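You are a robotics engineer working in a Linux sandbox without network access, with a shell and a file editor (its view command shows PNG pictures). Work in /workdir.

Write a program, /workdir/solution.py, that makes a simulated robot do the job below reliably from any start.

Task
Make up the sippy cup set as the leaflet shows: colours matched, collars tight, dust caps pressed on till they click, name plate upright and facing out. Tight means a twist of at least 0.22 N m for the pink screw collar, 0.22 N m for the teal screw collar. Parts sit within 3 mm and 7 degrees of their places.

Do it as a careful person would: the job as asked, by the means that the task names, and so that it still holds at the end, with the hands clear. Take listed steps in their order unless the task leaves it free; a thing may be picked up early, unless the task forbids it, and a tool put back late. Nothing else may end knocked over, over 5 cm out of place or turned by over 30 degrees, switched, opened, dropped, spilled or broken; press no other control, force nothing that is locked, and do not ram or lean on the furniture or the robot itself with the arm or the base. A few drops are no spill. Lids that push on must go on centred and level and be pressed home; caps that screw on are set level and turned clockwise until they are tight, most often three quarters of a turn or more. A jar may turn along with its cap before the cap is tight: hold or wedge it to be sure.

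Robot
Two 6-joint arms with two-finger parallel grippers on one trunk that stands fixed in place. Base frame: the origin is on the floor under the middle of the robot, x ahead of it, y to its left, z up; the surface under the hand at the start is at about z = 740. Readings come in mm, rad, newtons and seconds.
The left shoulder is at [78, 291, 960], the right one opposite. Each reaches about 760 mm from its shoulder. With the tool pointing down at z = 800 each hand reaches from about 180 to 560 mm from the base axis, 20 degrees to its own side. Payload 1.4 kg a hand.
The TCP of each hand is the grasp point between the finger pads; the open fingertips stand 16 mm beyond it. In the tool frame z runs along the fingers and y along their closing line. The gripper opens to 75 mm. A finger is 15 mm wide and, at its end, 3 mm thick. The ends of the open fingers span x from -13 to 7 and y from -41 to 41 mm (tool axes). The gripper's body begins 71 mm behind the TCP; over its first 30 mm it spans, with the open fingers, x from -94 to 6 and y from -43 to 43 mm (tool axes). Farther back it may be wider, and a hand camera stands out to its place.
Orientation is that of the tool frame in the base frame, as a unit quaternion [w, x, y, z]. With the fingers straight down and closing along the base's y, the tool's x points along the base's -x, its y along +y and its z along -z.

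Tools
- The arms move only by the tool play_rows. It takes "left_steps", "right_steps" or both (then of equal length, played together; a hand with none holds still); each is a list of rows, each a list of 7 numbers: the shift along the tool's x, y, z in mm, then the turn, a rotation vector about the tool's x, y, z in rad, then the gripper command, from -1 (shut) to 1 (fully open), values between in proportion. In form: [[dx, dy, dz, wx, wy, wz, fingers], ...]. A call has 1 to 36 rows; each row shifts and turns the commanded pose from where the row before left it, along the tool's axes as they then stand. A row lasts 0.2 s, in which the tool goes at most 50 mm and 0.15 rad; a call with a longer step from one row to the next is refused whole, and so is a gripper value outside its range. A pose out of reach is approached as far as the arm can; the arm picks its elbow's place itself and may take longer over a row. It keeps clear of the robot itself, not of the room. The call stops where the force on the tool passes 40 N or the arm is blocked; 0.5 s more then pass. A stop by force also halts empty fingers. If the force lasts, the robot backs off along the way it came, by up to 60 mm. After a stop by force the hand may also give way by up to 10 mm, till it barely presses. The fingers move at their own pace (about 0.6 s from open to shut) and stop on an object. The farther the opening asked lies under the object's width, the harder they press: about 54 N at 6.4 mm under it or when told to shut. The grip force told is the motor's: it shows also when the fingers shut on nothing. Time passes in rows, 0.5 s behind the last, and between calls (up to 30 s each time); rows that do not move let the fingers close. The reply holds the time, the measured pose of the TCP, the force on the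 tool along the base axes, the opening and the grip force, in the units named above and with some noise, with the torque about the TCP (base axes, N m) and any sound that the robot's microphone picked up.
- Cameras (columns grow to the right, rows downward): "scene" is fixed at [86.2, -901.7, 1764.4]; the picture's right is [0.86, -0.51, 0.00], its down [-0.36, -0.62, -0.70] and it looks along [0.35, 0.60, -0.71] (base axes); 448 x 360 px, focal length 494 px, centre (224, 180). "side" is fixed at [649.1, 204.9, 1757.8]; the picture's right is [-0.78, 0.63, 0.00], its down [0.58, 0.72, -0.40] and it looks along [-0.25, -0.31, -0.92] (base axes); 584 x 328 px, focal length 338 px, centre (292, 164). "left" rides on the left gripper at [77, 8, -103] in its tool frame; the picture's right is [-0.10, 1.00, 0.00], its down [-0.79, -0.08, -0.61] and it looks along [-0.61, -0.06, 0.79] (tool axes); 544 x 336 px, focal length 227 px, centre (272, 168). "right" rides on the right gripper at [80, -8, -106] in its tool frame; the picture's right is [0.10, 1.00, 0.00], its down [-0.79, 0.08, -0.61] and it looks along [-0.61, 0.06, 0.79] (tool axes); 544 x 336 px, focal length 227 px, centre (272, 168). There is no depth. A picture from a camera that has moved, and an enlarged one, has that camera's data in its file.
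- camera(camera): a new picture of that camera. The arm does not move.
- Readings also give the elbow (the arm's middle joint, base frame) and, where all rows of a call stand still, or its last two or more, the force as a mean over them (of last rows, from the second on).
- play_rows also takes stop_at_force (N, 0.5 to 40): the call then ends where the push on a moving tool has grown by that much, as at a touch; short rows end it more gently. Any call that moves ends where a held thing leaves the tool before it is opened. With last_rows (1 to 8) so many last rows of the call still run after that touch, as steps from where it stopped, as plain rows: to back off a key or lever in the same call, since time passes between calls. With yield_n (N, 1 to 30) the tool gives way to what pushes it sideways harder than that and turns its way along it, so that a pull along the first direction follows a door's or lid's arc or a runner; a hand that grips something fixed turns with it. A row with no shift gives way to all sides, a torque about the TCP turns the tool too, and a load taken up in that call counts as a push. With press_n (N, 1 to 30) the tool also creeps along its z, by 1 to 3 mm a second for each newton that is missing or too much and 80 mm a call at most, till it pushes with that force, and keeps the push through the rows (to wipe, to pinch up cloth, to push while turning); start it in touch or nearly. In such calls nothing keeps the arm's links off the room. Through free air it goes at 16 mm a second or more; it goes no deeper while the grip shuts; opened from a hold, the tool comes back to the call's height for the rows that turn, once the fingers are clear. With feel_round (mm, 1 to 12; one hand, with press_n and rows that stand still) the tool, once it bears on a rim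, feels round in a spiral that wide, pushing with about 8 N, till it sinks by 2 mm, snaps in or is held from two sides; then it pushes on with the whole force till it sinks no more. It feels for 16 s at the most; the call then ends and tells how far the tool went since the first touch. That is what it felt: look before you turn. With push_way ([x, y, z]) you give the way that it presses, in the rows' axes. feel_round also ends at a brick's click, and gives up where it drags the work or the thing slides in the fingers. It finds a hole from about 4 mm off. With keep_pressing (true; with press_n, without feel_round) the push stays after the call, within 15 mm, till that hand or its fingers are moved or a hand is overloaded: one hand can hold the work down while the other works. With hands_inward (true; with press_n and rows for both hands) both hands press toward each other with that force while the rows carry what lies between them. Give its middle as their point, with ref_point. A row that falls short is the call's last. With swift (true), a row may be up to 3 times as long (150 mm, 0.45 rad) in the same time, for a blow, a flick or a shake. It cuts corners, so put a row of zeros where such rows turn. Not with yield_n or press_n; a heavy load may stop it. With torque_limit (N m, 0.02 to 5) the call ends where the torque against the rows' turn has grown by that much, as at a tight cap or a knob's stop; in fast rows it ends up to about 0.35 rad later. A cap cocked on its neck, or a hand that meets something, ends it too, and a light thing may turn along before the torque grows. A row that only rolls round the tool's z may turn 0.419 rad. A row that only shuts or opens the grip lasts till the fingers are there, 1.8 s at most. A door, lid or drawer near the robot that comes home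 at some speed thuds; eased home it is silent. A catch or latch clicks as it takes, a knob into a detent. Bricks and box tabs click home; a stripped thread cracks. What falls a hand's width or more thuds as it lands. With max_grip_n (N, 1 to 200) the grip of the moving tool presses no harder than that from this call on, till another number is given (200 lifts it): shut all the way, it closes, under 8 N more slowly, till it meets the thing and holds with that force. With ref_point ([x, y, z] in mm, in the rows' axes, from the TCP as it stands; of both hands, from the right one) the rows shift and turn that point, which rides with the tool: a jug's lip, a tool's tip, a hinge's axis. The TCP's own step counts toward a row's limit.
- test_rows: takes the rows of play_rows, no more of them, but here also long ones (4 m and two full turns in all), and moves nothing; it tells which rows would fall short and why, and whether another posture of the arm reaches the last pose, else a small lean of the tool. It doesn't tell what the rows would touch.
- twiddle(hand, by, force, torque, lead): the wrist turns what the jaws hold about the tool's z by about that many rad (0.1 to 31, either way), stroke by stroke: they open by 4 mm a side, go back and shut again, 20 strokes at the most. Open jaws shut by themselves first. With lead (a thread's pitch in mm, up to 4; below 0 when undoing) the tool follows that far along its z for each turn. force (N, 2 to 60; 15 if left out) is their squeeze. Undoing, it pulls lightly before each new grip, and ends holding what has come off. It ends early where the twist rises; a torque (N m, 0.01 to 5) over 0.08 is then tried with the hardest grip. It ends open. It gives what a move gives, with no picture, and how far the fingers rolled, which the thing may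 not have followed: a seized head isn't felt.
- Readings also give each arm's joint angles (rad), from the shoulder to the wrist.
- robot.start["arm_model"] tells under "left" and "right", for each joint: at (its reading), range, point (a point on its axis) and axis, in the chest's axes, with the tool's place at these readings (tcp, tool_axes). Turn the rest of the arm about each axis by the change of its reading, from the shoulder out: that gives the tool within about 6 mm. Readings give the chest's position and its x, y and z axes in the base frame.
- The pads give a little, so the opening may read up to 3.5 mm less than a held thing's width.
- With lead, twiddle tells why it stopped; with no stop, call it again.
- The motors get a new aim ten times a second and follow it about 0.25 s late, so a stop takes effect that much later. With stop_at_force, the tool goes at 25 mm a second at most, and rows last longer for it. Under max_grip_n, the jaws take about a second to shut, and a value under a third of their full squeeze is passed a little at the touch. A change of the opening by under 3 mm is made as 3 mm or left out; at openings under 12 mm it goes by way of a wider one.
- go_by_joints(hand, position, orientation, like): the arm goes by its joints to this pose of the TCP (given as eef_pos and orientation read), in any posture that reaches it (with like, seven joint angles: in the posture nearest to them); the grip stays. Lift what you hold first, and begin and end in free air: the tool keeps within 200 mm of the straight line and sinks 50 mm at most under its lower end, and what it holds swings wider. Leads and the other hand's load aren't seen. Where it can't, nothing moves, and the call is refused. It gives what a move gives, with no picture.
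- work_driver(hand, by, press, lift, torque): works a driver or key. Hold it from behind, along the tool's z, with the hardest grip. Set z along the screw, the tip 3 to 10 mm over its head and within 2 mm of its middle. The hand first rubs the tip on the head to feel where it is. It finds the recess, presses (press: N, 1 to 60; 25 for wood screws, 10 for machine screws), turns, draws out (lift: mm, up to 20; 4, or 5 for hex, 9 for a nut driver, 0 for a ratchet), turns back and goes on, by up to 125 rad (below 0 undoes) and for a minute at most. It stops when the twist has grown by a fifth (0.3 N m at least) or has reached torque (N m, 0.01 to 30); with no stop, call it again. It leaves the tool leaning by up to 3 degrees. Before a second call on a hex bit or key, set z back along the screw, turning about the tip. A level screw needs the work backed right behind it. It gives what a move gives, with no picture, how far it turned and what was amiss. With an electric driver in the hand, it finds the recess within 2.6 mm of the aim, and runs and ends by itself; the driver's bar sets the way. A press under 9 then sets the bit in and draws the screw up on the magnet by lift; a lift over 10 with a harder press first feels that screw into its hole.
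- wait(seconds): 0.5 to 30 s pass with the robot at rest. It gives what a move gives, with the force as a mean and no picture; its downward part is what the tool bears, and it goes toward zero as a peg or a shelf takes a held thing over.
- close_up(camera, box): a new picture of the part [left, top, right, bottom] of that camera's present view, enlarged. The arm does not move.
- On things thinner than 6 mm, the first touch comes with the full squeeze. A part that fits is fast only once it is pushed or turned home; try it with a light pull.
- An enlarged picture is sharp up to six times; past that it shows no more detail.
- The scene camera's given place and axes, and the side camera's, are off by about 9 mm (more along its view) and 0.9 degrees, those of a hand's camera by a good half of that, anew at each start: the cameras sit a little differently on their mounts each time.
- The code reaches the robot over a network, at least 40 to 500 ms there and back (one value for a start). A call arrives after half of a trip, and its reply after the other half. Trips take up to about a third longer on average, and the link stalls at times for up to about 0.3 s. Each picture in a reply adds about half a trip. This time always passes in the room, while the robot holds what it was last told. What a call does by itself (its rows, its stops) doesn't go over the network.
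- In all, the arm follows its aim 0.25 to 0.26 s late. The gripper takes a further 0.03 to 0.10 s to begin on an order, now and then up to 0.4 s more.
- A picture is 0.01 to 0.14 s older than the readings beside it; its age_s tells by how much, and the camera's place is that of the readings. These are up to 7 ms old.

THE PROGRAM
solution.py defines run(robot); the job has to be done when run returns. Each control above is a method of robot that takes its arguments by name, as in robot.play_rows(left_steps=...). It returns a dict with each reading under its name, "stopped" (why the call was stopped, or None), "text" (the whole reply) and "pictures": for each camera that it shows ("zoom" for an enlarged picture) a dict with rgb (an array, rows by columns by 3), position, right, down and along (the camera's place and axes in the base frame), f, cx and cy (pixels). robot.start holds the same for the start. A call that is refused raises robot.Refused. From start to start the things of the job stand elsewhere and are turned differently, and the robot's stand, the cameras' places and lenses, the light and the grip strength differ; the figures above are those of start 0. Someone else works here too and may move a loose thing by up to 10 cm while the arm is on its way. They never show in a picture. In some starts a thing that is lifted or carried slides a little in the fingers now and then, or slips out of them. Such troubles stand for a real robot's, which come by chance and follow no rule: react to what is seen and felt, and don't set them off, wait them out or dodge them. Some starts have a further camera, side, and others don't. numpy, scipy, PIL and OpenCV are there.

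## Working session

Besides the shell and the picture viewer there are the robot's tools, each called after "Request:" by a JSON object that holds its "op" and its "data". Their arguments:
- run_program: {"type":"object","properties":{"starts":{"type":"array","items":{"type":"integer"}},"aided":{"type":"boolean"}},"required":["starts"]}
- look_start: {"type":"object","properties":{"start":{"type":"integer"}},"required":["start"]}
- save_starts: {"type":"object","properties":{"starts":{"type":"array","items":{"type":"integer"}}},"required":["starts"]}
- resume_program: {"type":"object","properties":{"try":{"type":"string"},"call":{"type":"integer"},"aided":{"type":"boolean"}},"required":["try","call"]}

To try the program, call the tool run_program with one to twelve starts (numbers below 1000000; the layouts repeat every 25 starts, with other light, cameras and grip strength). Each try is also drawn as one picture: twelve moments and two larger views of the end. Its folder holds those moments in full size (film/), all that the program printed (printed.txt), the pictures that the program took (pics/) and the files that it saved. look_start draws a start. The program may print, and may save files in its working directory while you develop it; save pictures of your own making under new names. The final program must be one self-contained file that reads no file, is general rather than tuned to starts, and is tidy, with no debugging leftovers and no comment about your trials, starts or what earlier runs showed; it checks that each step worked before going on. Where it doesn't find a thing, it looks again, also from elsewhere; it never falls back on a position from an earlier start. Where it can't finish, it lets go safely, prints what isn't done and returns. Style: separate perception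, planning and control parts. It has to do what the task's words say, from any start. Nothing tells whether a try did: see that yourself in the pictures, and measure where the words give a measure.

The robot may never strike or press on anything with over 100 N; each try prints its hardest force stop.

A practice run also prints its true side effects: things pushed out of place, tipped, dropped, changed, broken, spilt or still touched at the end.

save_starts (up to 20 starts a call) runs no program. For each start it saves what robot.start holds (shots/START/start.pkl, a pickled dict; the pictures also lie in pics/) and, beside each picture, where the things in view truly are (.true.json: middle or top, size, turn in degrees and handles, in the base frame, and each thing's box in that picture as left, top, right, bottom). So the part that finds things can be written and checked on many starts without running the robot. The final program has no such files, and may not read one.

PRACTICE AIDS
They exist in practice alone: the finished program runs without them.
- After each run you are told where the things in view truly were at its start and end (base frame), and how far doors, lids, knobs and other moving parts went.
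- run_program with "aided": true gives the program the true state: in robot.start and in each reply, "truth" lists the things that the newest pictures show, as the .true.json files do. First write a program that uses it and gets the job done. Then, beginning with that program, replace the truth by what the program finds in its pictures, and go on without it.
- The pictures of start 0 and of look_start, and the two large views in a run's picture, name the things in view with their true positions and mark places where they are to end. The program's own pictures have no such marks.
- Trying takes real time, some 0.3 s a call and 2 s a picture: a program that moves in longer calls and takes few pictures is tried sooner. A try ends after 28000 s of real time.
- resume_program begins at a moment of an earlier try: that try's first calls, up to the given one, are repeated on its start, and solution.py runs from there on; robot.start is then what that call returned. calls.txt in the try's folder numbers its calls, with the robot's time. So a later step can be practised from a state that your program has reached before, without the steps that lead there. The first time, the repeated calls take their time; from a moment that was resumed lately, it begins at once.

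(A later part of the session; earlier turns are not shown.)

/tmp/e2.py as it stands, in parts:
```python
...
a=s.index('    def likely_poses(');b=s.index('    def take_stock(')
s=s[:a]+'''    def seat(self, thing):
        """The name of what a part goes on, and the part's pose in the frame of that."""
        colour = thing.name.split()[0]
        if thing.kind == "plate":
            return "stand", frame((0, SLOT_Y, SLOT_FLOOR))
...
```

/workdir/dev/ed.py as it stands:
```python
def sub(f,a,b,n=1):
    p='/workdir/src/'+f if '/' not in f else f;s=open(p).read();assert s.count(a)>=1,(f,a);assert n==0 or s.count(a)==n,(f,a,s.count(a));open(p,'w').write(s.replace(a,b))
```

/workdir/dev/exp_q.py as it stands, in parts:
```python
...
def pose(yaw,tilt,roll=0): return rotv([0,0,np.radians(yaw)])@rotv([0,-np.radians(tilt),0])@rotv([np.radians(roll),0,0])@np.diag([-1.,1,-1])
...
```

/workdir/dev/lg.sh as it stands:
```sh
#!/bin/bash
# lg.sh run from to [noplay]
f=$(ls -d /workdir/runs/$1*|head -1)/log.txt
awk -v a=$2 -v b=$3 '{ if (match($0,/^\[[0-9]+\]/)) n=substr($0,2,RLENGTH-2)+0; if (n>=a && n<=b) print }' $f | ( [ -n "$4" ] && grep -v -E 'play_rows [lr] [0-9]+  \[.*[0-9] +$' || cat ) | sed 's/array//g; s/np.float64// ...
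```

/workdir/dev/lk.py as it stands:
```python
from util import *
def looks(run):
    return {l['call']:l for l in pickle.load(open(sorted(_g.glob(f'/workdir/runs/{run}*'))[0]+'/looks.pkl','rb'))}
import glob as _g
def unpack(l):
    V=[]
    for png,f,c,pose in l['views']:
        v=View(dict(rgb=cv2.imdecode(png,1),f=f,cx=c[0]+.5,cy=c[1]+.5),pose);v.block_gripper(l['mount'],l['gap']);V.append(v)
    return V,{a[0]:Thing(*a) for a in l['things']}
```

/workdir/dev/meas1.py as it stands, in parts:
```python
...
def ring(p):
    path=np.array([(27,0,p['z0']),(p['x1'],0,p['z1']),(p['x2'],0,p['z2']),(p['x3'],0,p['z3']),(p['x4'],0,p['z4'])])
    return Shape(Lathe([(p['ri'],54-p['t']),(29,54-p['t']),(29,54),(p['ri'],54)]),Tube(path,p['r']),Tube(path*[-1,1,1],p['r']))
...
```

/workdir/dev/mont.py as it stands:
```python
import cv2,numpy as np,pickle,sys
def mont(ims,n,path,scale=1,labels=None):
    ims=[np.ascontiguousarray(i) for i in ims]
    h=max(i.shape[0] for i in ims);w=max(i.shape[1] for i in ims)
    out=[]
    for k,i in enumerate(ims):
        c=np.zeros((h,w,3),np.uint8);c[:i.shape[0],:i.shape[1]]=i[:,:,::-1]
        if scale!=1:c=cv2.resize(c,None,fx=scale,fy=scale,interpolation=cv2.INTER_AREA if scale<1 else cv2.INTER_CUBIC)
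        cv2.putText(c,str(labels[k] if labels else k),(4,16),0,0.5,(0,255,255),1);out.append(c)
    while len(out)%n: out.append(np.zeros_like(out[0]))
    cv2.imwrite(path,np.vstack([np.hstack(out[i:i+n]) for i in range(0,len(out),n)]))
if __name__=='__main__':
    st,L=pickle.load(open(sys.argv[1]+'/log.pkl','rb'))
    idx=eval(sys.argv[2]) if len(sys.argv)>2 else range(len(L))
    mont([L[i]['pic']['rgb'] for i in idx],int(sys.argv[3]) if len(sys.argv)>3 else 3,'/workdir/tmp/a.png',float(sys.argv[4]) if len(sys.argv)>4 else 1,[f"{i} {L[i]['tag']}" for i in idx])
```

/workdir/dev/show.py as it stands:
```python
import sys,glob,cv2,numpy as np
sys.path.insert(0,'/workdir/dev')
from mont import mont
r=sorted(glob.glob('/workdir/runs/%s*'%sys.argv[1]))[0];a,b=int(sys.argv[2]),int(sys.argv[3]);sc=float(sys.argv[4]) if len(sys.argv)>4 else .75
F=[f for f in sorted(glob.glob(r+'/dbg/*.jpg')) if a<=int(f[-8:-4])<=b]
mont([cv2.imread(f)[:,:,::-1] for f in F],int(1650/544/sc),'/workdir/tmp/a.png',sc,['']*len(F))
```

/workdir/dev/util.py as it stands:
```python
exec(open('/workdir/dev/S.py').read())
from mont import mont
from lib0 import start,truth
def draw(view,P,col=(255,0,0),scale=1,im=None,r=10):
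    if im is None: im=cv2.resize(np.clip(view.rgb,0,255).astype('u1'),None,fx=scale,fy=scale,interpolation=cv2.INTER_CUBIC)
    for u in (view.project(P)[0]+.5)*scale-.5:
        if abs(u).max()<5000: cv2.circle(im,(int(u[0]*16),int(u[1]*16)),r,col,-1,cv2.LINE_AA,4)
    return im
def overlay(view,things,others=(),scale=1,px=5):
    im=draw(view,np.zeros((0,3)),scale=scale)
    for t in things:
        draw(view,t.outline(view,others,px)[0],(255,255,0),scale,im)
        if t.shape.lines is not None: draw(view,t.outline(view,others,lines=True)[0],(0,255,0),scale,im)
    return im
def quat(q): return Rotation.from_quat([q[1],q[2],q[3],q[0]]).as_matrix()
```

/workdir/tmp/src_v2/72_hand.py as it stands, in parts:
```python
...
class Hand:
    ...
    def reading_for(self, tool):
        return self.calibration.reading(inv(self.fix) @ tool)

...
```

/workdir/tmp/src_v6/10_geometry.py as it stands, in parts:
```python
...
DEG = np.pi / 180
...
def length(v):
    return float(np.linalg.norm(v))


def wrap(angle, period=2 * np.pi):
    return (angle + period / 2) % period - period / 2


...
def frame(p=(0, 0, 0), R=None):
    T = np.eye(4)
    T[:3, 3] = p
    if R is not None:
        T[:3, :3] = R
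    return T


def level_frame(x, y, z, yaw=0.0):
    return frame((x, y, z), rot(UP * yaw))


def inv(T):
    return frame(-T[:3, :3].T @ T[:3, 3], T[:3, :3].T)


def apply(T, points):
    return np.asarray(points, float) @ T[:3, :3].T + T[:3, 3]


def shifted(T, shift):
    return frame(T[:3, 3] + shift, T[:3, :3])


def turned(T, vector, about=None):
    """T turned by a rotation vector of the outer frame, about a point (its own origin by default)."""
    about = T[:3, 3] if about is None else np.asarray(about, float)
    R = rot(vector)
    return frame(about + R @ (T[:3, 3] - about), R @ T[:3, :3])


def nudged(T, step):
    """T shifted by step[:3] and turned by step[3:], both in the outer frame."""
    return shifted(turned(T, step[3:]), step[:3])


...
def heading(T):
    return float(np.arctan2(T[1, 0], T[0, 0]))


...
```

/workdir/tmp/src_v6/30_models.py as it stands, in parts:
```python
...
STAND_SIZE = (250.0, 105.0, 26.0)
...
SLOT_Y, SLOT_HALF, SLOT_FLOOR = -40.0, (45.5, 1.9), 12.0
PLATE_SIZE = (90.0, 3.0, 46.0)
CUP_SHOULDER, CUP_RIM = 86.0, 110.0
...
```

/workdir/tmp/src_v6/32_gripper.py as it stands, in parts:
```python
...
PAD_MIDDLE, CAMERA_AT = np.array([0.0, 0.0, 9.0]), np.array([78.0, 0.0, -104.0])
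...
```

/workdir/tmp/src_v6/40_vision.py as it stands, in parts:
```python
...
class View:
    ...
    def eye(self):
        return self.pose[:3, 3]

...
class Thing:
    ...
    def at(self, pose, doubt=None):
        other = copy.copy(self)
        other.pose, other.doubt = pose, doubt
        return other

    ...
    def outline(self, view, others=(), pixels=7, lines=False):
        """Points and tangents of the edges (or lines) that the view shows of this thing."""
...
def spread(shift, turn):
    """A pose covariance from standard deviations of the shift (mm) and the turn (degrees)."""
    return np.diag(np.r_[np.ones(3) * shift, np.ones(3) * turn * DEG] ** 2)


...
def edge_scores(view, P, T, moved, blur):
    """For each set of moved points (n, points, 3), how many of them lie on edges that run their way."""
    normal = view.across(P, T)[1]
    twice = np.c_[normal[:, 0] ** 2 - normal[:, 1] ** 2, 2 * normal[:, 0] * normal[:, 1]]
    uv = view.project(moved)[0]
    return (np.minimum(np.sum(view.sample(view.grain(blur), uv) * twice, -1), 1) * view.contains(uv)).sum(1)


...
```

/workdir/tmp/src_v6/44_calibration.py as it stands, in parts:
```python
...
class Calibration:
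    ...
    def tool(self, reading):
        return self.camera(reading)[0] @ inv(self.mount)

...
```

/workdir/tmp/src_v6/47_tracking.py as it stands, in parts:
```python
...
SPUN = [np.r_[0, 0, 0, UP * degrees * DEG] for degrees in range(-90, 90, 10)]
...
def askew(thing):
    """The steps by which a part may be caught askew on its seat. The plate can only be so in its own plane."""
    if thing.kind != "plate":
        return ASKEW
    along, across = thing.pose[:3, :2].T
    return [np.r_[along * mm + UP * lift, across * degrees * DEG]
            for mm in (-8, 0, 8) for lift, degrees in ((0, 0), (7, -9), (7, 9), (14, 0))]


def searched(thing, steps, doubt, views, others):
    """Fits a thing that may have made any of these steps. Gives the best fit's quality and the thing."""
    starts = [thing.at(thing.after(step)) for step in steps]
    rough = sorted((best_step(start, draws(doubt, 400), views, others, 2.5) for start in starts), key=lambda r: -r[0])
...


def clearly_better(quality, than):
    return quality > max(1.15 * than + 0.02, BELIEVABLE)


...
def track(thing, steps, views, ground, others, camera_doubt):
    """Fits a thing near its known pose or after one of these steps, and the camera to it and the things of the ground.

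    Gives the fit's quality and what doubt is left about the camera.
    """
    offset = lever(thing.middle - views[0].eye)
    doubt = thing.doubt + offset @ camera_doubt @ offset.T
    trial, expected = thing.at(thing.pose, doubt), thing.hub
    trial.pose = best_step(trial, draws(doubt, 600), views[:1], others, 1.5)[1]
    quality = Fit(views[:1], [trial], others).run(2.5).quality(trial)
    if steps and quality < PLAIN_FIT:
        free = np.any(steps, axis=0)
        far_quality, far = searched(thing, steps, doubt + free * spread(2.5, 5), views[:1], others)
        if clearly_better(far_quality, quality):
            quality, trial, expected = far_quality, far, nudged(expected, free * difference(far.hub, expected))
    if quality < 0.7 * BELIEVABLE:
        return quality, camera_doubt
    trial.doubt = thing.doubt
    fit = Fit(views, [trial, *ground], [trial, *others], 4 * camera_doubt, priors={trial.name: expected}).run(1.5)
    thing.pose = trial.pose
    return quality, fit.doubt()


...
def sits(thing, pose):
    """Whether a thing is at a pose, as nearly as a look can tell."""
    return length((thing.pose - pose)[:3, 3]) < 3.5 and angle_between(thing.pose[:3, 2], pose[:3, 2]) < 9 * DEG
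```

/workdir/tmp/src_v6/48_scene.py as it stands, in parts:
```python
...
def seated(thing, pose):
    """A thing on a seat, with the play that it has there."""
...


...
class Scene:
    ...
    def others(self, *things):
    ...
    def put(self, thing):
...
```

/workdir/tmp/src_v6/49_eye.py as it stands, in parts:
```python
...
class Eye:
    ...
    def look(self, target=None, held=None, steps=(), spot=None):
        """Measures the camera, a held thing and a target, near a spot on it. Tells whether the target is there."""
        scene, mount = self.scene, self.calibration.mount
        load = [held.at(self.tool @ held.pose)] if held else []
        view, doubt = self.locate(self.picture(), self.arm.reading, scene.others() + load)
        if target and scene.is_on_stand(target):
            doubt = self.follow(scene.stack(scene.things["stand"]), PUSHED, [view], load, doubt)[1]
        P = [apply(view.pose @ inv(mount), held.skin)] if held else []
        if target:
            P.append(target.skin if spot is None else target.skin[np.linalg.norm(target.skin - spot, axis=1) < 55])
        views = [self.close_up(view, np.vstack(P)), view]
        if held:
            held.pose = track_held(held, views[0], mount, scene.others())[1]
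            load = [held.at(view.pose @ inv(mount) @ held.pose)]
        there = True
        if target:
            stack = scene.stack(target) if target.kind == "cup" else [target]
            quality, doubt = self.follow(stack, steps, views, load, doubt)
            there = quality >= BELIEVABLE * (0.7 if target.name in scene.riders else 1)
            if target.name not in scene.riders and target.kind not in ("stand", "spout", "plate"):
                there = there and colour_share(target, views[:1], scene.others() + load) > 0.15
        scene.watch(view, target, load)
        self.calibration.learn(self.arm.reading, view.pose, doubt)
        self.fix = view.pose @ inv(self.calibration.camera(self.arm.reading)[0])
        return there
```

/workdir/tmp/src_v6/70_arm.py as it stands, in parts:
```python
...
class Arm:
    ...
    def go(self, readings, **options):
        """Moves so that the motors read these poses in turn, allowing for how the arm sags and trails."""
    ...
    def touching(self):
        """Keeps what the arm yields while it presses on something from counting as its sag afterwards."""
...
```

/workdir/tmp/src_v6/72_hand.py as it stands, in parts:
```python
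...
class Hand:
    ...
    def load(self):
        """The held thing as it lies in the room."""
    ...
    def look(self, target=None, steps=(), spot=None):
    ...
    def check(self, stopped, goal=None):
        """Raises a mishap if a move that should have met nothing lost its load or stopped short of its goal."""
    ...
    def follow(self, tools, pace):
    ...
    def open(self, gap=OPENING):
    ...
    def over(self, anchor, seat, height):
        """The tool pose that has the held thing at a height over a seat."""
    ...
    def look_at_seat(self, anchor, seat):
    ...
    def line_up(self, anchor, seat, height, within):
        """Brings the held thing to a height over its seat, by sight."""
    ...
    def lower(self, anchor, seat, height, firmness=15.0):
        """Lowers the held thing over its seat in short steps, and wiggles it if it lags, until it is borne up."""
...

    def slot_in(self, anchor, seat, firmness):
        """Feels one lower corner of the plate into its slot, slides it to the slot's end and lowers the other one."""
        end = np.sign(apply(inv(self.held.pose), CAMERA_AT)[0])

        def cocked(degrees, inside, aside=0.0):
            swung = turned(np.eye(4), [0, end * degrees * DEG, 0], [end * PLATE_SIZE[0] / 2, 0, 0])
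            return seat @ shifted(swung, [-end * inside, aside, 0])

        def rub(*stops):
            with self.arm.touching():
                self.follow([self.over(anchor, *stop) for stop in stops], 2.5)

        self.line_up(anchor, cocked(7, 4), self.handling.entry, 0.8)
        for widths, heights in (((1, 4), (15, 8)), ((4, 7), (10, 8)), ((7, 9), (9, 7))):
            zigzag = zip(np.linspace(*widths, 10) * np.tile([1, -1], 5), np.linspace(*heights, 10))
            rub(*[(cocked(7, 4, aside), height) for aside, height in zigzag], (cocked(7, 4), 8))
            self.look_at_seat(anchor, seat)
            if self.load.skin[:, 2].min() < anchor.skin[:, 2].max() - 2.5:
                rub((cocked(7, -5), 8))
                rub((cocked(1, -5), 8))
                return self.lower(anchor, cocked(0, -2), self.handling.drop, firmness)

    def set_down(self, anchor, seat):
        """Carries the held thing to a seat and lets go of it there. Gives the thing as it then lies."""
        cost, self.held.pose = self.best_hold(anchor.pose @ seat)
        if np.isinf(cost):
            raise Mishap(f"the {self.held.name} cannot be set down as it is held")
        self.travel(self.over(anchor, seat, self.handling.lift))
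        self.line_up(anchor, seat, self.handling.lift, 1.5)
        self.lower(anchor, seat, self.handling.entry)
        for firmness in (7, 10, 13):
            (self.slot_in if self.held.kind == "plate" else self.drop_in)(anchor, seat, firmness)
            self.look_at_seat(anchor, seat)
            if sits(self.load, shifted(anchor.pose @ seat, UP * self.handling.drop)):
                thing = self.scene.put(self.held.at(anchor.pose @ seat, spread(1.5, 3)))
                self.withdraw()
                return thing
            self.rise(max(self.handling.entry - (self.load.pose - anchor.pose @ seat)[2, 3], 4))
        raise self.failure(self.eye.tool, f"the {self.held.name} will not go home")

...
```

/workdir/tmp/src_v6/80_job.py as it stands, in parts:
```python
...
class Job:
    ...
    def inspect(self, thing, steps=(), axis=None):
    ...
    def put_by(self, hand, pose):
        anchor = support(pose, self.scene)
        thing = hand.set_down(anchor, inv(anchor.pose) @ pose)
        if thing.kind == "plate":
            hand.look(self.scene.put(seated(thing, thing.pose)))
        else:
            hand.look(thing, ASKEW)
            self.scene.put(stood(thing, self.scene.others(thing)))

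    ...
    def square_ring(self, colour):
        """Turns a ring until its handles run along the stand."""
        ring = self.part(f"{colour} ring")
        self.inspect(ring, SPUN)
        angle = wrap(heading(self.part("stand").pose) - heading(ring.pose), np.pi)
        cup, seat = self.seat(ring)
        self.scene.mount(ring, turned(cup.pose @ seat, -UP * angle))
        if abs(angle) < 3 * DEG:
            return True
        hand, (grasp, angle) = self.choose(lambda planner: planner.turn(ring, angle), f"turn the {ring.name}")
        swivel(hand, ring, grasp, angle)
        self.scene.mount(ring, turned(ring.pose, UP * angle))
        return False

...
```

```bash
cd /workdir; cat > /tmp/e.py <<'EOF'
from ed import sub
sub('47_tracking.py','''def clearly_better(''','''def spun(ring, views, others):
    """The pose of a ring that may have spun on its cup: that in which most of its edges are found and fewest missed."""
    def score(yaw):
        outlines = [(view, *ring.at(ring.pose @ level_frame(0, 0, 0, yaw)).outline(view, others)) for view in views]
        return sum(edge_scores(view, P, T, P[None], 2.0 * (view.f / 230) ** 0.5)[0] - len(P) / 2
                   for view, P, T in outlines if len(P)) - abs(yaw)

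    return ring.pose @ level_frame(0, 0, 0, max(np.radians(np.arange(-90, 90, 3)), key=score))


def clearly_better(''')
sub('49_eye.py','''        if target:
            stack =''','''        if target:
            if target.kind == "ring" and target.name in scene.riders:
                target.pose = spun(target, views, scene.others())
            stack =''')
sub('80_job.py','self.inspect(ring, SPUN)','self.inspect(ring)')
EOF
cat dev/ed.py; dev/py /tmp/e.py; cat > dev/t_spun4.py <<'EOF'
from lk import *
C=pickle.load(open('/workdir/tmp/ringcases.pkl','rb'))
part=int(sys.argv[1])
for name,c,l in C[part::2]:
    V,T=unpack(l);ring=T[l['target']];others=list(T.values());t0=time.time();p=ring.pose
    r=[]
    for VV in (V,V[1:]):
        r.append(round(wrap(heading(spun(ring,VV,others))-heading(p),np.pi)/DEG))
    if max(map(abs,r))>0: print(name[2:],c,ring.name[:4],r,round(time.time()-t0,1))
EOF
(dev/py t_spun4.py 0 & dev/py t_spun4.py 1; wait) | sort | head -60
```

```text
def sub(f,a,b,n=1):
    p='/workdir/src/'+f if '/' not in f else f;s=open(p).read();assert s.count(a)>=1,(f,a);assert n==0 or s.count(a)==n,(f,a,s.count(a));open(p,'w').write(s.replace(a,b))
5_start128 938 pink [-30, -30] 1.6
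5_start134 1023 pink [-75, -75] 1.4
6_start138 1209 pink [78, 78] 1.4
6_start138 1227 pink [84, 84] 1.4
6_start138 1263 pink [84, 84] 1.5
6_start138 1280 pink [90, 90] 1.4
6_start138 1316 pink [90, 90] 1.4
6_start138 1353 pink [90, 90] 1.4
6_start138 1389 pink [90, 90] 1.5
6_start138 888 pink [75, 75] 1.5
6_start138 926 pink [75, 75] 1.4
6_start144 994 pink [-36, -36] 1.3
6_start147 776 teal [-39, -39] 1.4
6_start149 1104 pink [-42, -42] 1.4
```

```bash
cd /workdir; dev/py -c "
import glob
for d in sorted(glob.glob('/workdir/runs/026*')):
    L=open(d+'/log.txt').read().split('\n');a=[l for l in L if 'STEP plate' in l or 'DONE plate' in l]
    print(d[-3:],[l.split(']')[0][1:] for l in a],sum('sits plate False' in l for l in L))
"; W=170 dev/lg.sh 026_start138 949 985
```

```text
138 ['926', '1020'] 1
140 ['768', '856', '886'] 3
141 ['832', '925'] 1
142 ['883', '1035', '1439', '1559'] 10
143 ['741', '798'] 0
144 ['1028', '1082'] 0
145 ['1066', '1196'] 2
146 ['917', '966'] 0
147 ['852', '973'] 2
148 ['936', '1013'] 1
149 ['1104', '1181'] 0
151 ['964', '1062'] 1
[949] look r dtool [-0.2 0 -0.2] | stand 0.68 [0.1 -0 -0 -0 0 0 ] [475.4 -323.4 749 ] | held 0.72 [-0 0.2 -0.2 -0.2 -0.1 -0 ]
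[949] > lower 17.5  'miss' [0.8 -0.4 -5.2 -0.1 -0  -0.5]
[950] r 3 [451 -310.5 826.4] F [-2.5 0.5 0.4] M [0.04 0.04 0.04] gap 2.0 54.0 
[951] r 3 [451.4 -311.8 824.6] F [-1.3 1 1.7] M [0.04 -0.03 -0.01] gap 2.0 53.4 
[951] > line_up 17.5 0.8
[953] look r dtool [0.5 0.5 0.2] | stand 0.53 [-0 0.1 -0 -0 0 -0 ] [475.4 -323.3 749 ] | held 0.75 [0 -0.3 -0 0.3 -0 0 ]
[954] r 2 [451.9 -309.1 829.5] F [-5.3 -0.7 0 ] M [0.02 0.02 0.02] gap 2.0 54.0 
[955] r 2 [451.9 -309.1 828.6] F [-4.4 -1.7 0.4] M [0.07 -0.01 0.02] gap 2.0 53.9 
[956] r 2 [451.9 -309.1 828.6] F [-4.7 -0.8 0.1] M [0.08 -0.01 -0.02] gap 2.0 54.1 
[957] r 2 [451 -309.4 828.4] F [1.9 0.9 0.6] M [0.06 0.03 0.05] gap 2.0 54.0 
[958] r 2 [451 -309.4 828.4] F [1.9 0.9 0.2] M [0.08 0.0 0.01] gap 2.0 54.0 
[959] r 2 [450.5 -309.5 828.6] F [-5.2 -0.2 -0.4] M [0.05 0.01 0.02] gap 2.0 54.3 
[961] look r dtool [0.1 -1.2 -0.2] | stand 0.53 [-0.2 0.4 0 -0 0 0.1] [475.2 -322.9 749 ] | held 0.59 [0.2 0 -0.2 -0.1 0.1 -0 ]
[962] r 2 [450 -310.4 828.5] F [3.2 1 -0.5] M [-0.01 0.01 0.01] gap 2.0 54.1 
[963] r 2 [450 -309.3 828.5] F [1.3 0.1 -0.3] M [0.01 0.02 0.02] gap 2.0 54.2 
[964] r 2 [450 -308.6 828.9] F [-0.1 -0.7 -2 ] M [0.02 0.02 0.01] gap 2.0 53.8 
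[966] look r dtool [-0.4 -0.6 -0.8] | stand 0.63 [0 0.1 0 -0 0 0 ] [475.3 -322.8 749 ] | held 0.67 [0.1 0.1 -0.2 -0.2 0.1 0 ]
[967] r 2 [450.8 -308 829.3] F [0.2 -0.5 -0.7] M [-0.01 0.0 0.0] gap 2.0 54.2 
[969] look r dtool [-0.3 -0.1 -0 ] | stand 0.53 [-0 -0.1 0 -0 0 -0 ] [475.3 -322.9 749 ] | held 0.64 [-0.1 -0.1 0.1 0.2 0 -0 ]
[970] r 27 [451.6 -308.7 823.8] F [-4.8 -0.4 7.3] M [0.32 -0.08 -0.03] gap 2.0 54.3 
[972] look r dtool [-0.1 0.9 2.4] | stand 0.56 [-0.5 -0.3 0 -0 0 -0 ] [474.7 -323.1 749 ] | held 0.53 [-0.2 -0 0 0 0.1 -0 ]
[973] r 36 [450.9 -309.9 823.2] F [-4.6 0.5 7.1] M [0.29 -0.08 0.0] gap 2.0 53.8 
[974] r 14 [451.4 -309.7 822.6] F [-3.9 -1.5 9.2] M [0.25 -0.05 0.0] gap 2.0 54.0 
[976] look r dtool [0.2 -0.1 -0.1] | stand 0.56 [0 0.1 0 -0 0 0 ] [474.7 -323 749.1] | held 0.51 [-0.8 -0 -0.2 0 0.2 0.2]
[977] r 36 [449.8 -309.1 822.6] F [-3.1 -1.5 5.6] M [0.2 -0.09 0.0] gap 2.0 53.7 
[978] r 32 [451.2 -310.5 821.9] F [-4.9 -0.2 5.5] M [0.19 -0.11 -0.01] gap 2.0 54.0 
[980] look r dtool [0.1 0.4 -0.4] | stand 0.56 [0.1 0.1 0 -0 0 -0 ] [474.9 -322.9 749.1] | held 0.5 [-0.8 -0 -0.3 0 0.2 0.2]
[982] look r dtool [0 0 0.] | stand 0.55 [0 -0.1 0 -0 0 0 ] [474.9 -323.1 749.1] | held 0.5 [0.1 0 -0.1 -0 0.1 -0 ]
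[982] sits plate False [1.1 -6.7 12.4 -7 -0.8 -0.6]
[983] r 2 [450 -312.2 826.3] F [1.8 0.8 -1.3] M [0.03 -0.04 -0.03] gap 2.0 53.8 
[983] > line_up 17.5 0.8
[985] look r dtool [0.4 0.7 -1.5] | stand 0.52 [0.5 -0.1 0 -0 0 -0 ] [475.4 -323.2 749.1] | held 0.65 [1 0.1 0.3 -0 -0 -0.3]
```

```bash
cd /workdir; cat > dev/t_corner.py <<'EOF'
from lk import *
import glob
for d in sorted(glob.glob('/workdir/runs/%s*'%sys.argv[1])):
    K=pickle.load(open(d+'/looks.pkl','rb'));out=[]
    for l in K:
        if l['held'] and l['held'][1]=='plate' and l['target']=='stand':
            T={a[0]:a for a in l['things']};tool=l['views'][0][3]@inv(l['mount']);h=l['held'][2]
            end=np.sign(apply(inv(h),CAMERA_AT)[0]);rel=inv(T['stand'][2]@frame((0,SLOT_Y,SLOT_FLOOR)))@tool@h
            c=apply(rel,np.array([[end*45,0,0],[-end*45,0,0.]]))
            if c[0,2]<15.2: out.append('%d(%.0f %.1f %.0f|%.1f %.0f)'%(l['call'],c[0,0]*end-45,c[0,1],c[0,2],c[1,1],c[1,2]))
    print(d[-3:],' '.join(out[:16]))
EOF
dev/py t_corner.py 026
```

```text
138 972(-4 1.4 14|1.7 25) 976(-6 1.5 13|1.1 24) 980(-7 1.6 13|0.6 24) 982(-7 1.6 13|0.6 24) 985(-7 0.1 15|-0.6 26) 1009(5 -0.3 5|0.0 16) 1014(2 -0.7 6|-1.4 5)
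140 810(-5 1.0 13|1.0 24) 814(-7 1.4 10|1.1 22) 821(-2 0.9 11|0.7 14) 824(-3 0.6 15|0.7 16) 845(-2 -0.3 8|0.0 19) 850(2 0.0 5|0.8 6)
141 878(-3 2.1 13|1.2 23) 882(-2 1.9 13|1.3 23) 886(-2 1.9 14|1.2 23) 888(-1 1.7 14|1.3 24) 891(-2 1.1 15|1.2 24) 912(-3 0.3 9|0.1 20) 919(-0 0.1 6|-0.1 7)
142 915(-3 2.1 14|1.3 24) 919(-3 2.0 14|1.2 24) 923(-6 2.1 12|1.1 23) 930(-4 1.2 14|1.6 17) 933(-4 1.2 14|1.6 16) 939(-5 -2.2 13|-2.5 24) 943(-7 -1.8 12|-2.4 24) 947(-7 -0.5 9|-1.0 21) 953(-4 -0.4 6|-1.7 7) 975(-4 1.7 14|1.3 24) 979(-4 1.7 14|0.9 24) 983(-6 1.8 12|0.9 24) 985(-6 1.9 13|0.6 24) 1108(-4 1.2 13|0.9 24) 1112(-4 2.1 13|1.9 24) 1116(-4 2.0 12|1.3 23)
143 786(-5 0.1 7|0.1 19) 792(2 -0.0 6|-0.3 7)
144 1070(-5 0.2 9|0.3 20) 1076(-1 -0.2 6|-1.2 7)
145 1122(-6 3.5 13|3.5 25) 1126(-6 3.5 13|3.3 25) 1130(-6 1.7 13|1.7 24) 1132(-6 1.8 13|1.8 24) 1158(-4 1.7 14|0.7 25) 1162(-4 2.0 13|2.3 25) 1166(-6 1.9 12|2.2 24) 1173(-6 0.9 12|1.6 15) 1176(-4 0.2 12|0.7 15) 1185(-5 0.0 7|0.5 19) 1190(-3 -0.1 4|-0.9 7)
146 953(-5 0.2 11|0.5 22) 960(-1 -0.0 5|-0.0 6)
147 893(-4 1.9 12|1.0 23) 897(-4 2.0 13|0.7 23) 901(-4 2.0 13|1.0 24) 903(-4 2.0 13|1.0 24) 925(-4 1.8 13|1.0 24) 929(-4 1.8 13|1.4 24) 933(-3 1.7 14|1.8 24) 935(-3 1.7 14|2.4 24) 961(-5 0.4 9|0.1 20) 967(-1 0.1 6|0.2 8)
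148 975(-4 1.7 13|1.0 24) 979(-4 1.7 13|1.2 24) 983(-4 0.5 12|1.6 23) 985(-4 0.5 12|1.7 23) 1000(-5 0.3 8|0.5 20) 1007(-0 0.1 7|0.1 8)
149 1168(-3 0.1 8|0.9 20) 1174(-1 -0.3 6|1.4 11)
151 1009(-6 2.0 12|1.5 23) 1013(-8 1.9 11|1.0 23) 1020(-6 0.7 10|0.6 12) 1023(-9 -0.2 13|0.7 15) 1049(-5 -0.2 8|0.6 19) 1055(-3 -0.3 6|0.1 8)
```

```bash
cd /workdir; cat > /tmp/e.py <<'EOF'
from ed import sub
s=open('/workdir/src/72_hand.py').read()
a=s.index('    def slot_in');b=s.index('    def set_down')
new='''    def peck(self, anchor, seat, stops, corner):
        """Dips a corner of the plate at its slot, each time by the same way but for the last miss. Tells if it is in."""
        readings, across = [self.eye.reading_for(self.over(anchor, *stop)) for stop in stops], 0.0
        for _ in range(6):
            with self.arm.touching():
                self.check(self.arm.go([shifted(pose, across * (anchor.pose @ seat)[:3, 1]) for pose in readings],
                                       pace=3.0))
            self.look_at_seat(anchor, seat)
            _, aside, height = apply(inv(anchor.pose @ seat) @ self.load.pose, corner)
            if abs(aside) < 0.9 and height < SLOT_DEPTH - 2.5:
                return True
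            across -= np.sign(aside) * max(0.8 * abs(aside), 0.6)
        return False

    def slot_in(self, anchor, seat, firmness):
        """Puts one lower corner of the plate into its slot, slides it to the slot's end and lowers the other one."""
        end = np.sign(apply(inv(self.held.pose), CAMERA_AT)[0])
        corner = [end * PLATE_SIZE[0] / 2, 0, 0]

        def cocked(degrees, inside):
            return seat @ shifted(turned(np.eye(4), [0, end * degrees * DEG, 0], corner), [-end * inside, 0, 0])

        self.line_up(anchor, cocked(7, 4), self.handling.entry, 1.2)
        if self.peck(anchor, seat, [(cocked(7, 6), 24), (cocked(7, 11), 24), (cocked(7, 4), 20), (cocked(7, 4), 7)],
                     corner):
            for degrees in (7, 1):
                with self.arm.touching():
                    self.follow([self.over(anchor, cocked(degrees, -5), 8)], 2.5)
            self.lower(anchor, cocked(0, -2), self.handling.drop, firmness)

'''
open('/workdir/src/72_hand.py','w').write(s[:a]+new+s[b:])
sub('30_models.py','''PLATE_SIZE =''','''SLOT_DEPTH = STAND_SIZE[2] - SLOT_FLOOR
PLATE_SIZE =''')
sub('47_tracking.py','''    """Whether a thing is at a pose, as nearly as a look can tell."""
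    return length((thing.pose - pose)[:3, 3]) < 3.5 and angle''','''    """Whether a thing is at a pose, as nearly as a look can tell. The plate's slot holds it lengthwise."""
    miss = apply(inv(pose), thing.pose[:3, 3]) * (0.4 if thing.kind == "plate" else 1, 1, 1)
    return length(miss) < 3.5 and angle''')
EOF
dev/py /tmp/e.py; W=200 dev/lg.sh 026_start140 845 890 noplay | grep -v travel; ls runs/026_start142/state* runs/026_start147/state* runs/026_start145/state* | xargs -n1 basename | tr '\n' ' '
```

```text
[845] look r dtool [0.1 0.5 -1.1] | stand 0.64 [-0 0 0 0 0 0.] [448.3 -383.1 749.4] | held 0.5 [0.8 0 -1.2 -0.2 0.2 -0.1]
[847] > lower 6.0 10 'miss' [-0.2 -0  -2.3 2.1 0.2 -0 ]
[850] look r dtool [-0.1 0.9 -0.5] | stand 0.68 [0.2 -0.1 0 -0 0 -0 ] [448.5 -383.2 749.4] | held 0.54 [0.5 0.6 -0.8 -0.7 0.1 -0.5]
[850] sits plate True [0.5 2.1 -0.4 -0.4 -0.6 0.5]
[850] > withdraw right
[852] > inspect plate
[856] look r dtool [-0 0.1 -0.6] | plate 0.68 [-8.8 -1.3 -1.3 0.5 18.5 1.8] [399.7 -384.3 760.4] | stand 0.56 [-1.3 -1.9 -0 ]
[856] sits plate False [-7.5 0.7 -1.3 0.5 18.5 1.8]
[856] sits plate False [-7.5 0.7 -1.3 0.5 18.5 1.8]
[856] MISHAP no hand can bring the plate to its place
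[856] > withdraw -
[856] > withdraw -
[856] FAILED plate clock 1139.0
[856] STEP plate 
[856] > survey 
[883] find plate [407.9 -384.3 761 ] 0 was [399.7 -384.3 760.4]
[883] sits plate True [-0.1 0.3 -0 -0 -0.1 0 ]
[883] > inspect plate
[886] look r dtool [-0.4 0 -0.4] | plate 0.84 [0.2 0.3 0.1 0 -0.1 -0.1] [408 -384 761.] | stand 0.61 [0.1 -0.3 -0.1]
[886] sits plate True [-0 0.8 0 0 -0.1 0.1]
[886] DONE plate clock 1193.2
[886] STEP cap_on teal
[886] > approach 'right' 'teal cap' 3 14 0 0 [278.4 -497  746.9] 16
[890] look r dtool [0 1.8 -1.5] | teal cap 0.52 [0.9 0.7 -0 5.1 -3 -1.5] [279.3 -496.3 746.9]
state_1035.pkl state_121.pkl state_1439.pkl state_1559.pkl state_1653.pkl state_1720.pkl state_1724.pkl state_1742.pkl state_197.pkl state_250.pkl state_302.pkl state_383.pkl state_587.pkl state_71.pkl state_844.pkl state_864.pkl state_883.pkl state_1022.pkl state_1046.pkl state_1066.pkl state_1196.pkl state_123.pkl state_1279.pkl state_1370.pkl state_1459.pkl state_1462.pkl state_177.pkl state_226.pkl state_30.pkl state_345.pkl state_421.pkl state_518.pkl state_773.pkl state_1038.pkl state_1127.pkl state_1131.pkl state_1134.pkl state_199.pkl state_275.pkl state_329.pkl state_332.pkl state_394.pkl state_567.pkl state_61.pkl state_773.pkl state_783.pkl state_833.pkl state_852.pkl state_973.pkl state_99.pkl 
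```

```bash
cd /workdir; cat > /tmp/e.py <<'EOF'
from ed import sub
sub('47_tracking.py','''        free = np.any(steps, axis=0)
        far_quality, far = searched(thing, steps, doubt + free * spread(2.5, 5), views[:1], others)''','''        free = np.linalg.pinv(steps, 1e-5) @ steps
        far_quality, far = searched(thing, steps, doubt + free @ spread(2.5, 5) @ free, views[:1], others)''')
sub('47_tracking.py','nudged(expected, free * difference','nudged(expected, free @ difference')
sub('47_tracking.py','''    along, across = thing.pose[:3, :2].T
''','''    along, across = level_frame(0, 0, 0, heading(thing.pose))[:3, :2].T
''')
sub('72_hand.py','''                thing = self.scene.put(self.held.at(anchor.pose @ seat, spread(1.5, 3)))
''','''                thing = self.held.at(anchor.pose @ seat, spread(1.5, 3))
                thing = self.scene.put(seated(thing, thing.pose) if thing.kind == "plate" else thing)
''')
sub('80_job.py','''            hand.look(self.scene.put(seated(thing, thing.pose)))''','''            hand.look(thing)''')
EOF
dev/py /tmp/e.py; cat src/10_geometry.py | sed -n 40,105p; W=200 dev/lg.sh 026_start144 1082 1200 noplay | grep -v travel | head -70
```

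```text
    return float(np.arccos(np.clip(unit(a) @ unit(b), -1, 1)))


def frame(p=(0, 0, 0), R=None):
    T = np.eye(4)
    T[:3, 3] = p
    if R is not None:
        T[:3, :3] = R
    return T


def level_frame(x, y, z, yaw=0.0):
    return frame((x, y, z), rot(UP * yaw))


def inv(T):
    return frame(-T[:3, :3].T @ T[:3, 3], T[:3, :3].T)


def apply(T, points):
    return np.asarray(points, float) @ T[:3, :3].T + T[:3, 3]


def shifted(T, shift):
    return frame(T[:3, 3] + shift, T[:3, :3])


def turned(T, vector, about=None):
    """T turned by a rotation vector of the outer frame, about a point (its own origin by default)."""
    about = T[:3, 3] if about is None else np.asarray(about, float)
    R = rot(vector)
    return frame(about + R @ (T[:3, 3] - about), R @ T[:3, :3])


def nudged(T, step):
    """T shifted by step[:3] and turned by step[3:], both in the outer frame."""
    return shifted(turned(T, step[3:]), step[:3])


def difference(A, B):
    """The step that nudges B into A."""
    return np.r_[A[:3, 3] - B[:3, 3], rotvec(A[:3, :3] @ B[:3, :3].T)]


def heading(T):
    return float(np.arctan2(T[1, 0], T[0, 0]))


def lean(T):
    return angle_between(T[:3, 2], UP)


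def between(A, B, share):
    return nudged(A, share * difference(B, A))


def lever(arm):
    """What a small step of a body is at a point that lies arm away from its origin."""
    A = np.eye(6)
    A[:3, 3:] = np.cross(np.eye(3), arm).T
    return A


def pointing(position, yaw, tilt):
    """A tool pose with the fingers down, tilted outward and then yawed."""
    return frame(position, rot(UP * yaw) @ rot([0, -tilt, 0]) @ np.diag([-1.0, 1.0, -1.0]))
[1082] look r dtool [-2 -1.2 0.3] | plate 0.85 [-0.6 -0.2 -0.3 0.3 -0.5 1.1] [497 -209.8 761.2] | stand 0.59 [-1 0.4 -0.3]
[1082] sits plate True [0.4 -0.8 -0.2 0.3 -0.5 1.5]
[1082] DONE plate clock 1728.5
[1082] STEP cap_on teal
[1082] > approach 'right' 'teal cap' 3 14 0 0 [355.8 -147.1 745.7] 15
[1087] look r dtool [-0.7 0.5 -0.4] | teal cap 0.5 [-1.8 -0.4 0.4 -1.1 2.1 2.2] [354 -147.5 746.1]
[1093] look r dtool [0.1 1.5 -0.5] | teal cap 0.49 [1 0.1 -1.1 -0.2 0.9 -0.3] [355 -147.4 745 ]
[1095] r 3 {'max_grip_n': 12} [357.9 -144.4 769.5] F [-0.5 0.7 -0.2] M [0.03 -0.02 0.0] gap 45.8 8.5 
[1098] look r dtool [-0.8 -0.9 0.1] | held 0.65 [-2.3 0.2 2 0 -4.8 0 ]
[1098] > set_down 'teal collar' [543.2 -277.2 877.3]
[1098] ! set_down the teal cap cannot be set down as it is held
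[1098] MISHAP the teal cap cannot be set down as it is held
[1098] > withdraw -
[1099] > set_down 'board' [410. -100. 749.]
[1102] > line_up 32 1.5
[1104] look r dtool [-0.8 0.8 -0.7] | held 0.68 [-0.1 0 0.1 0.1 -0.3 -0 ]
[1104] > lower 9  'miss' [0.9 -0.9 -21.7 -0.3 0.1 -0.3]
[1111] > line_up 9 2.0
[1113] look r dtool [0.6 -0.3 0.5] | held 0.68 [-0 -0 0 0 -0.1 -0 ]
[1113] > lower 1.3 7 'miss' [-0.5 0.3 -9.1 -0.1 0  -0 ]
[1118] look r dtool [-0.2 0 -0.2] | held 0.68 [-0 0 0 -0 -0 0.]
[1118] sits teal cap True [0.2 -0.3 -0 0.1 -0 0.1]
[1118] > withdraw right
[1122] look r dtool [-0.4 0.6 -0.8] | teal cap 0.65 [-0.3 -1.8 -0.4 3.8 -1.1 1.1] [409.7 -101.8 748.6]
[1122] > withdraw -
[1122] FAILED cap_on teal clock 1787.5
[1122] STEP cap_on pink
[1122] > survey 
[1150] find teal cap [407.6 -99.4 752.7] 2 was [409.4 -103 749 ]
[1151] > approach 'left' 'pink cap' 3 56 0 0 [602.9 138.9 746.5] 14
[1155] look l dtool [-1 -0.5 0.4] | pink cap 0.61 [-0.1 0.6 0 3 -0.6 -0.3] [602.8 139.5 746.5]
[1158] look l dtool [0.2 1.6 0.4] | pink cap 0.59 [-0.7 0.2 0.2 0.8 -0.1 3.4] [602.1 139.8 746.7]
[1160] l 3 {'max_grip_n': 12} [610 135 759.8] F [0.1 -0.9 0 ] M [0.04 0.02 0.0] gap 45.1 11.2 
[1163] look l dtool [-0.3 0.2 -0.3] | held 0.58 [-2.3 -0.2 3.1 -0.2 0.1 0.1]
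[1163] > set_down 'pink collar' [543.8 -141  877.4]
[1164] > line_up 32 1.5
[1166] look l dtool [-1.2 -2.8 -0.4] | pink collar 0.7 [0.9 -0.9 -0.3 0 -0.1 0 ] [543.8 -142.8 861.1] | stand 0.6 [-0.7 -0.9 0.2] | held 0.51 [-0.2 -0.2 0 0.2 -0.3 -0 ]
[1169] look l dtool [-0.1 -0.3 0.8] | pink collar 0.7 [1 -1.1 -0.3 0 -0.2 0 ] [543.1 -142.3 861.1] | stand 0.58 [-0.5 0.6 0.2] | held 0.6 [0.8 0.4 -1.1 -0.2 0.2 0 ]
[1169] > lower 9  'miss' [-0.1 0  -24.3 -0.3 0.4 0.2]
[1177] > line_up 9 0.8
[1179] look l dtool [-0.4 -0.3 -0.3] | pink collar 0.74 [1 -0.9 -0.3 0 -0.2 0 ] [543.4 -142.6 861 ] | stand 0.58 [0.2 -0.6 -0.1] | held 0.6 [0.4 -0.1 -0.5 0.1 0.1 -0 ]
[1182] look l dtool [0 -0.2 -0.2] | pink collar 0.72 [1 -0.9 -0.4 -0 -0.2 0 ] [543.6 -142.7 861 ] | stand 0.56 [0.1 -0.1 -0 ] | held 0.6 [0 -0 -0 -0 0 0.]
[1182] > lower 1.3 7 'miss' [0.1 -0.1 -7.2 0.1 -0.4 -0.1]
[1188] look l dtool [-0.9 0.2 0 ] | pink collar 0.62 [1 -0.3 -0.4 0.1 -0.1 0 ] [543.7 -141.7 861 ] | stand 0.55 [0 0.4 -0.1] | held 0.59 [0.2 -0.1 -0.3 0 -0.1 -0 ]
[1188] sits pink cap True [0.8 -1.1 0.3 -0.4 -0.3 0 ]
[1188] > withdraw left
[1193] look l dtool [-0.6 -1 -1 ] | pink cap 0.56 [0.4 0.1 1.4 -0.2 -0.3 -1.6] [544.2 -141.6 878.3] | stand 0.55 [0.2 0.4 -0.1]
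[1193] sits pink cap True [1.1 -0.7 0.9 -0.1 -0.5 -1.4]
[1194] > press_on 'pink cap' None 28 0 0
[1194] > approach 'right' 'pink cap' None 28 0 0 [543.1 -141  877.4] 0
[1199] look r dtool [-1.3 0.6 0.8] | pink cap 0.66 [-0.1 0.1 1.5 -0.2 -0.2 0 ] [544.9 -141.2 878.9] | stand 0.51 [1 -0.3 -0.8]
```

```bash
cd /workdir; grep -n -E 'snap|click' runs/026_start144/log.txt | cut -c1-200; W=200 dev/lg.sh 026_start144 1255 1330 noplay | grep -v travel | tail -22; echo; W=200 dev/lg.sh 026_start148 268 290 | grep -v "^$" | tail -30
```

```text
1434:[1208]     play_rows r 2  [ 554.6 -138.9  930.6] F [-6.9 -2.1  7.6] M [0.02, 0.03, 0.01] gap 0.0 0.0  heard: snap
[1263] look r dtool [0.4 0.2 -0.2] | teal collar 0.57 [1.7 0.2 -0.5 0 0 0 ] [544.6 -277.7 860.8] | stand 0.51 [0.1 -0.2 -0.1] | held 0.67 [-0 -0 -0 0.1 0 -0 ]
[1263] > lower 1.3 7 'miss' [-0  -0.3 -7  -0.1 -0.3 0.1]
[1269] look r dtool [0.1 -1 0.4] | teal collar 0.56 [1.8 0.1 -0.1 0 -0 0 ] [544.8 -277.7 861.1] | stand 0.5 [0.3 0.2 -0.1] | held 0.68 [-0 -0 0.1 0.1 0.1 -0 ]
[1269] sits teal cap True [0.6 0.4 0.4 -0.1 -0.1 0 ]
[1269] > withdraw right
[1273] look r dtool [-0.5 0.7 -1.3] | teal cap 0.63 [-0.8 0.7 -0.1 -0.4 0.5 0.2] [544.1 -276.9 877 ] | stand 0.49 [-0.5 -0.1 0.1]
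[1273] sits teal cap True [1.3 0.9 -0.3 -0.4 0.5 0.1]
[1273] DONE cap_on teal clock 2044.0
[1273] STEP square_ring teal
[1273] > inspect teal ring
[1277] look r dtool [-0.5 0.2 0.1] | teal ring 0.45 [-0 1.5 0.4 -0.2 0.4 0.2] [543.5 -278.2 802.1] | stand 0.53 [0.3 -1.7 0.1]
[1277] DONE square_ring teal clock 2050.8
[1277] STEP square_ring pink
[1277] > inspect pink ring
[1280] look r dtool [-0.3 -1.2 -0.8] | pink ring 0.49 [0.6 2.5 0.3 -0.3 0.1 1.7] [545.3 -140.6 802 ] | stand 0.39 [-1.2 0.9 -1.1]
[1280] DONE square_ring pink clock 2058.2
[1280] > withdraw -
[1280] > withdraw -
[1281] T 4085.4173200130463 cpu 273.149520538

[268] r 11 [438 -251.1 972.7] F [6.9 0.6 1.3] M [0.07 0.02 0.06] gap 74.9 0.0 
[269] > travel 'right' [422.3 -67.8 974.4]
[270] r 9 [430.7 -69.4 976.9] F [-6.5 -5 -2.3] M [0.09 -0.01 0.05] gap 74.9 0.0 
[271] > travel 'right' [431.5 -414.5 973.9]
[272] r 16 [439.5 -420.1 973.2] F [5.8 -0.9 1.2] M [-0.03 0.06 -0.03] gap 74.9 0.1 
[273] > travel 'right' [222.3 -423.4 1000.7]
[274] r 10 [232.8 -429.5 1001.6] F [3.1 -1.5 1.6] M [0.02 -0.01 -0.01] gap 74.9 0.0 
[274] > approach 'left' 'pink spout' 11.6 28 0 0 [551.7 198.1 740 ] 0
[275] l 2 [233.6 430.7 998.7] F [-2.1 -1.1 -1.1] M [-0.02 -0.03 -0.04] gap 43.0 0.1 
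[275] > travel 'left' [529.6 219.1 817.6]
[276] l 19 [530.8 209.6 814.3] F [4 -0.9 0.3] M [-0.05 0.06 0.06] gap 43.0 0.0 
[277] l 2 [535.5 209.8 809 ] F [3 -0.4 1.4] M [0.03 0.07 0.04] gap 43.0 0.3 
[279] look l dtool [-1.1 -2 -3.5] | pink spout 0.28 [0.2 -2.7 0 -0 -0 -0 ] [551.9 195.4 740 ]
[280] l 4 [570 194.2 792.6] F [-5.8 1.4 16.6] M [0.11 -0.53 0.05] gap 43.0 0.1 
[281] l 3 [565.1 194.4 785.2] F [-5.8 3 26.1] M [0.07 -0.94 0.13] gap 43.0 0.1 
[282] l 3 [563.7 193.8 782.2] F [-3.1 5.3 32.9] M [0.09 -1.29 0.05] gap 43.0 0.0 
[283] l 3 [563.1 194.1 780.6] F [-2.7 4.2 37.3] M [0.16 -1.52 0.08] gap 43.0 0.2 
[284] l 2 [581.5 192.2 792.5] F [-3.3 2.1 10.1] M [-0.01 -0.43 0.07] gap 43.0 0.1 stopped in row 2 left hand: the force on the tool passed its limit at 41 N the readings are from after the stop; the c
[284] ! approach the left arm stopped short
[284] MISHAP the left arm stopped short
[284] > withdraw left
[285] l 5 [544.1 211.4 825.8] F [5.3 -1.8 -0.4] M [0.04 -0.04 0.06] gap 43.0 0.1 
[286] l 3 [554.3 211.7 836.8] F [-2.9 0.1 -1.3] M [0.05 -0.01 0.05] gap 43.0 0.0 
[286] > withdraw -
[286] > survey 
[287] l 2 [554.3 211.5 837.2] F [4.4 -0.2 0 ] M [0.03 0.03 0.05] gap 74.9 0.1 
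[287] > travel 'left' [296.3 252.3 985.7]
[288] l 14 [319.4 248 1001.9] F [3.9 -1.3 0.7] M [-0.08 -0.02 -0.03] gap 74.9 0.0 
[289] > travel 'left' [295.4 434  986.6]
[290] l 9 [299.9 429.3 983 ] F [-3.8 -1.7 -2.2] M [0.01 -0.03 0.07] gap 74.9 0.0 
```

```bash
cd /workdir; cat dev/wide.py; W=200 dev/lg.sh 026_start148 240 360 noplay | grep -v travel | head -30; python3 dev/show.py 026_start148 240 330 .75
```

```text
from lk import *
L=looks(sys.argv[1]);ims=[]
cs=[int(c) for c in sys.argv[2].split(',')]
for c in cs:
    l=L[c];V,T=unpack(l);ims.append(overlay(V[1],list(T.values()),list(T.values()),1.5))
mont(ims,2,'/workdir/tmp/a.png',1,cs)
[246] look l FAIL dtool [3.4 2.4 0.3] | pink spout 0.2 [1.1 0.8 -2.6 -1.4 1 -0 ] [551.2 199.7 742.4]
[246] ! approach the pink spout is not where it should be
[246] MISHAP the pink spout is not where it should be
[246] > withdraw -
[246] > withdraw -
[246] FAILED spout pink clock 320.6
[246] STEP spout pink
[246] > survey 
[274] > approach 'left' 'pink spout' 11.6 28 0 0 [551.7 198.1 740 ] 0
[279] look l dtool [-1.1 -2 -3.5] | pink spout 0.28 [0.2 -2.7 0 -0 -0 -0 ] [551.9 195.4 740 ]
[284] l 2 [581.5 192.2 792.5] F [-3.3 2.1 10.1] M [-0.01 -0.43 0.07] gap 43.0 0.1 stopped in row 2 left hand: the force on the tool passed its limit at 41 N the readings are from after the stop; the c
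[284] ! approach the left arm stopped short
[284] MISHAP the left arm stopped short
[284] > withdraw left
[285] l 5 [544.1 211.4 825.8] F [5.3 -1.8 -0.4] M [0.04 -0.04 0.06] gap 43.0 0.1 
[286] l 3 [554.3 211.7 836.8] F [-2.9 0.1 -1.3] M [0.05 -0.01 0.05] gap 43.0 0.0 
[286] > withdraw -
[286] > survey 
[287] l 2 [554.3 211.5 837.2] F [4.4 -0.2 0 ] M [0.03 0.03 0.05] gap 74.9 0.1 
[288] l 14 [319.4 248 1001.9] F [3.9 -1.3 0.7] M [-0.08 -0.02 -0.03] gap 74.9 0.0 
[290] l 9 [299.9 429.3 983 ] F [-3.8 -1.7 -2.2] M [0.01 -0.03 0.07] gap 74.9 0.0 
[292] l 17 [306.2 72.6 977.1] F [-4.2 3.4 -2.8] M [-0.03 0.02 0.01] gap 74.9 0.0 
[294] l 11 [439.7 249 964.3] F [5.7 -0.6 1.7] M [-0.03 0.09 -0.02] gap 74.9 0.0 
[296] l 9 [431.1 67.6 976.4] F [-4.8 2.8 -2.4] M [-0.07 -0.03 -0.07] gap 74.9 0.0 
[298] l 16 [439.8 422.9 976.1] F [-4.6 -2.5 -2 ] M [0.05 -0.04 0.06] gap 74.9 0.0 
[300] l 10 [233.7 428.8 1016.9] F [3.2 1.4 3.1] M [-0.05 -0.09 0.01] gap 74.9 0.0 
[301] r 9 [302.3 -248.9 982 ] F [-2.1 -1.1 -1.7] M [0.06 0.0 0.05] gap 74.9 0.0 
[303] r 9 [307 -429.2 979.1] F [-3.6 1.8 -1.5] M [0.04 0.0 -0.03] gap 74.9 0.1 
[305] r 16 [304.8 -71.7 983.2] F [-4 -3 -2.1] M [0.03 0.0 0.03] gap 74.9 0.0 
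[307] r 11 [438.6 -248.9 972.8] F [5.7 0.3 1.3] M [0.05 0.05 0.02] gap 74.9 0.1 
```

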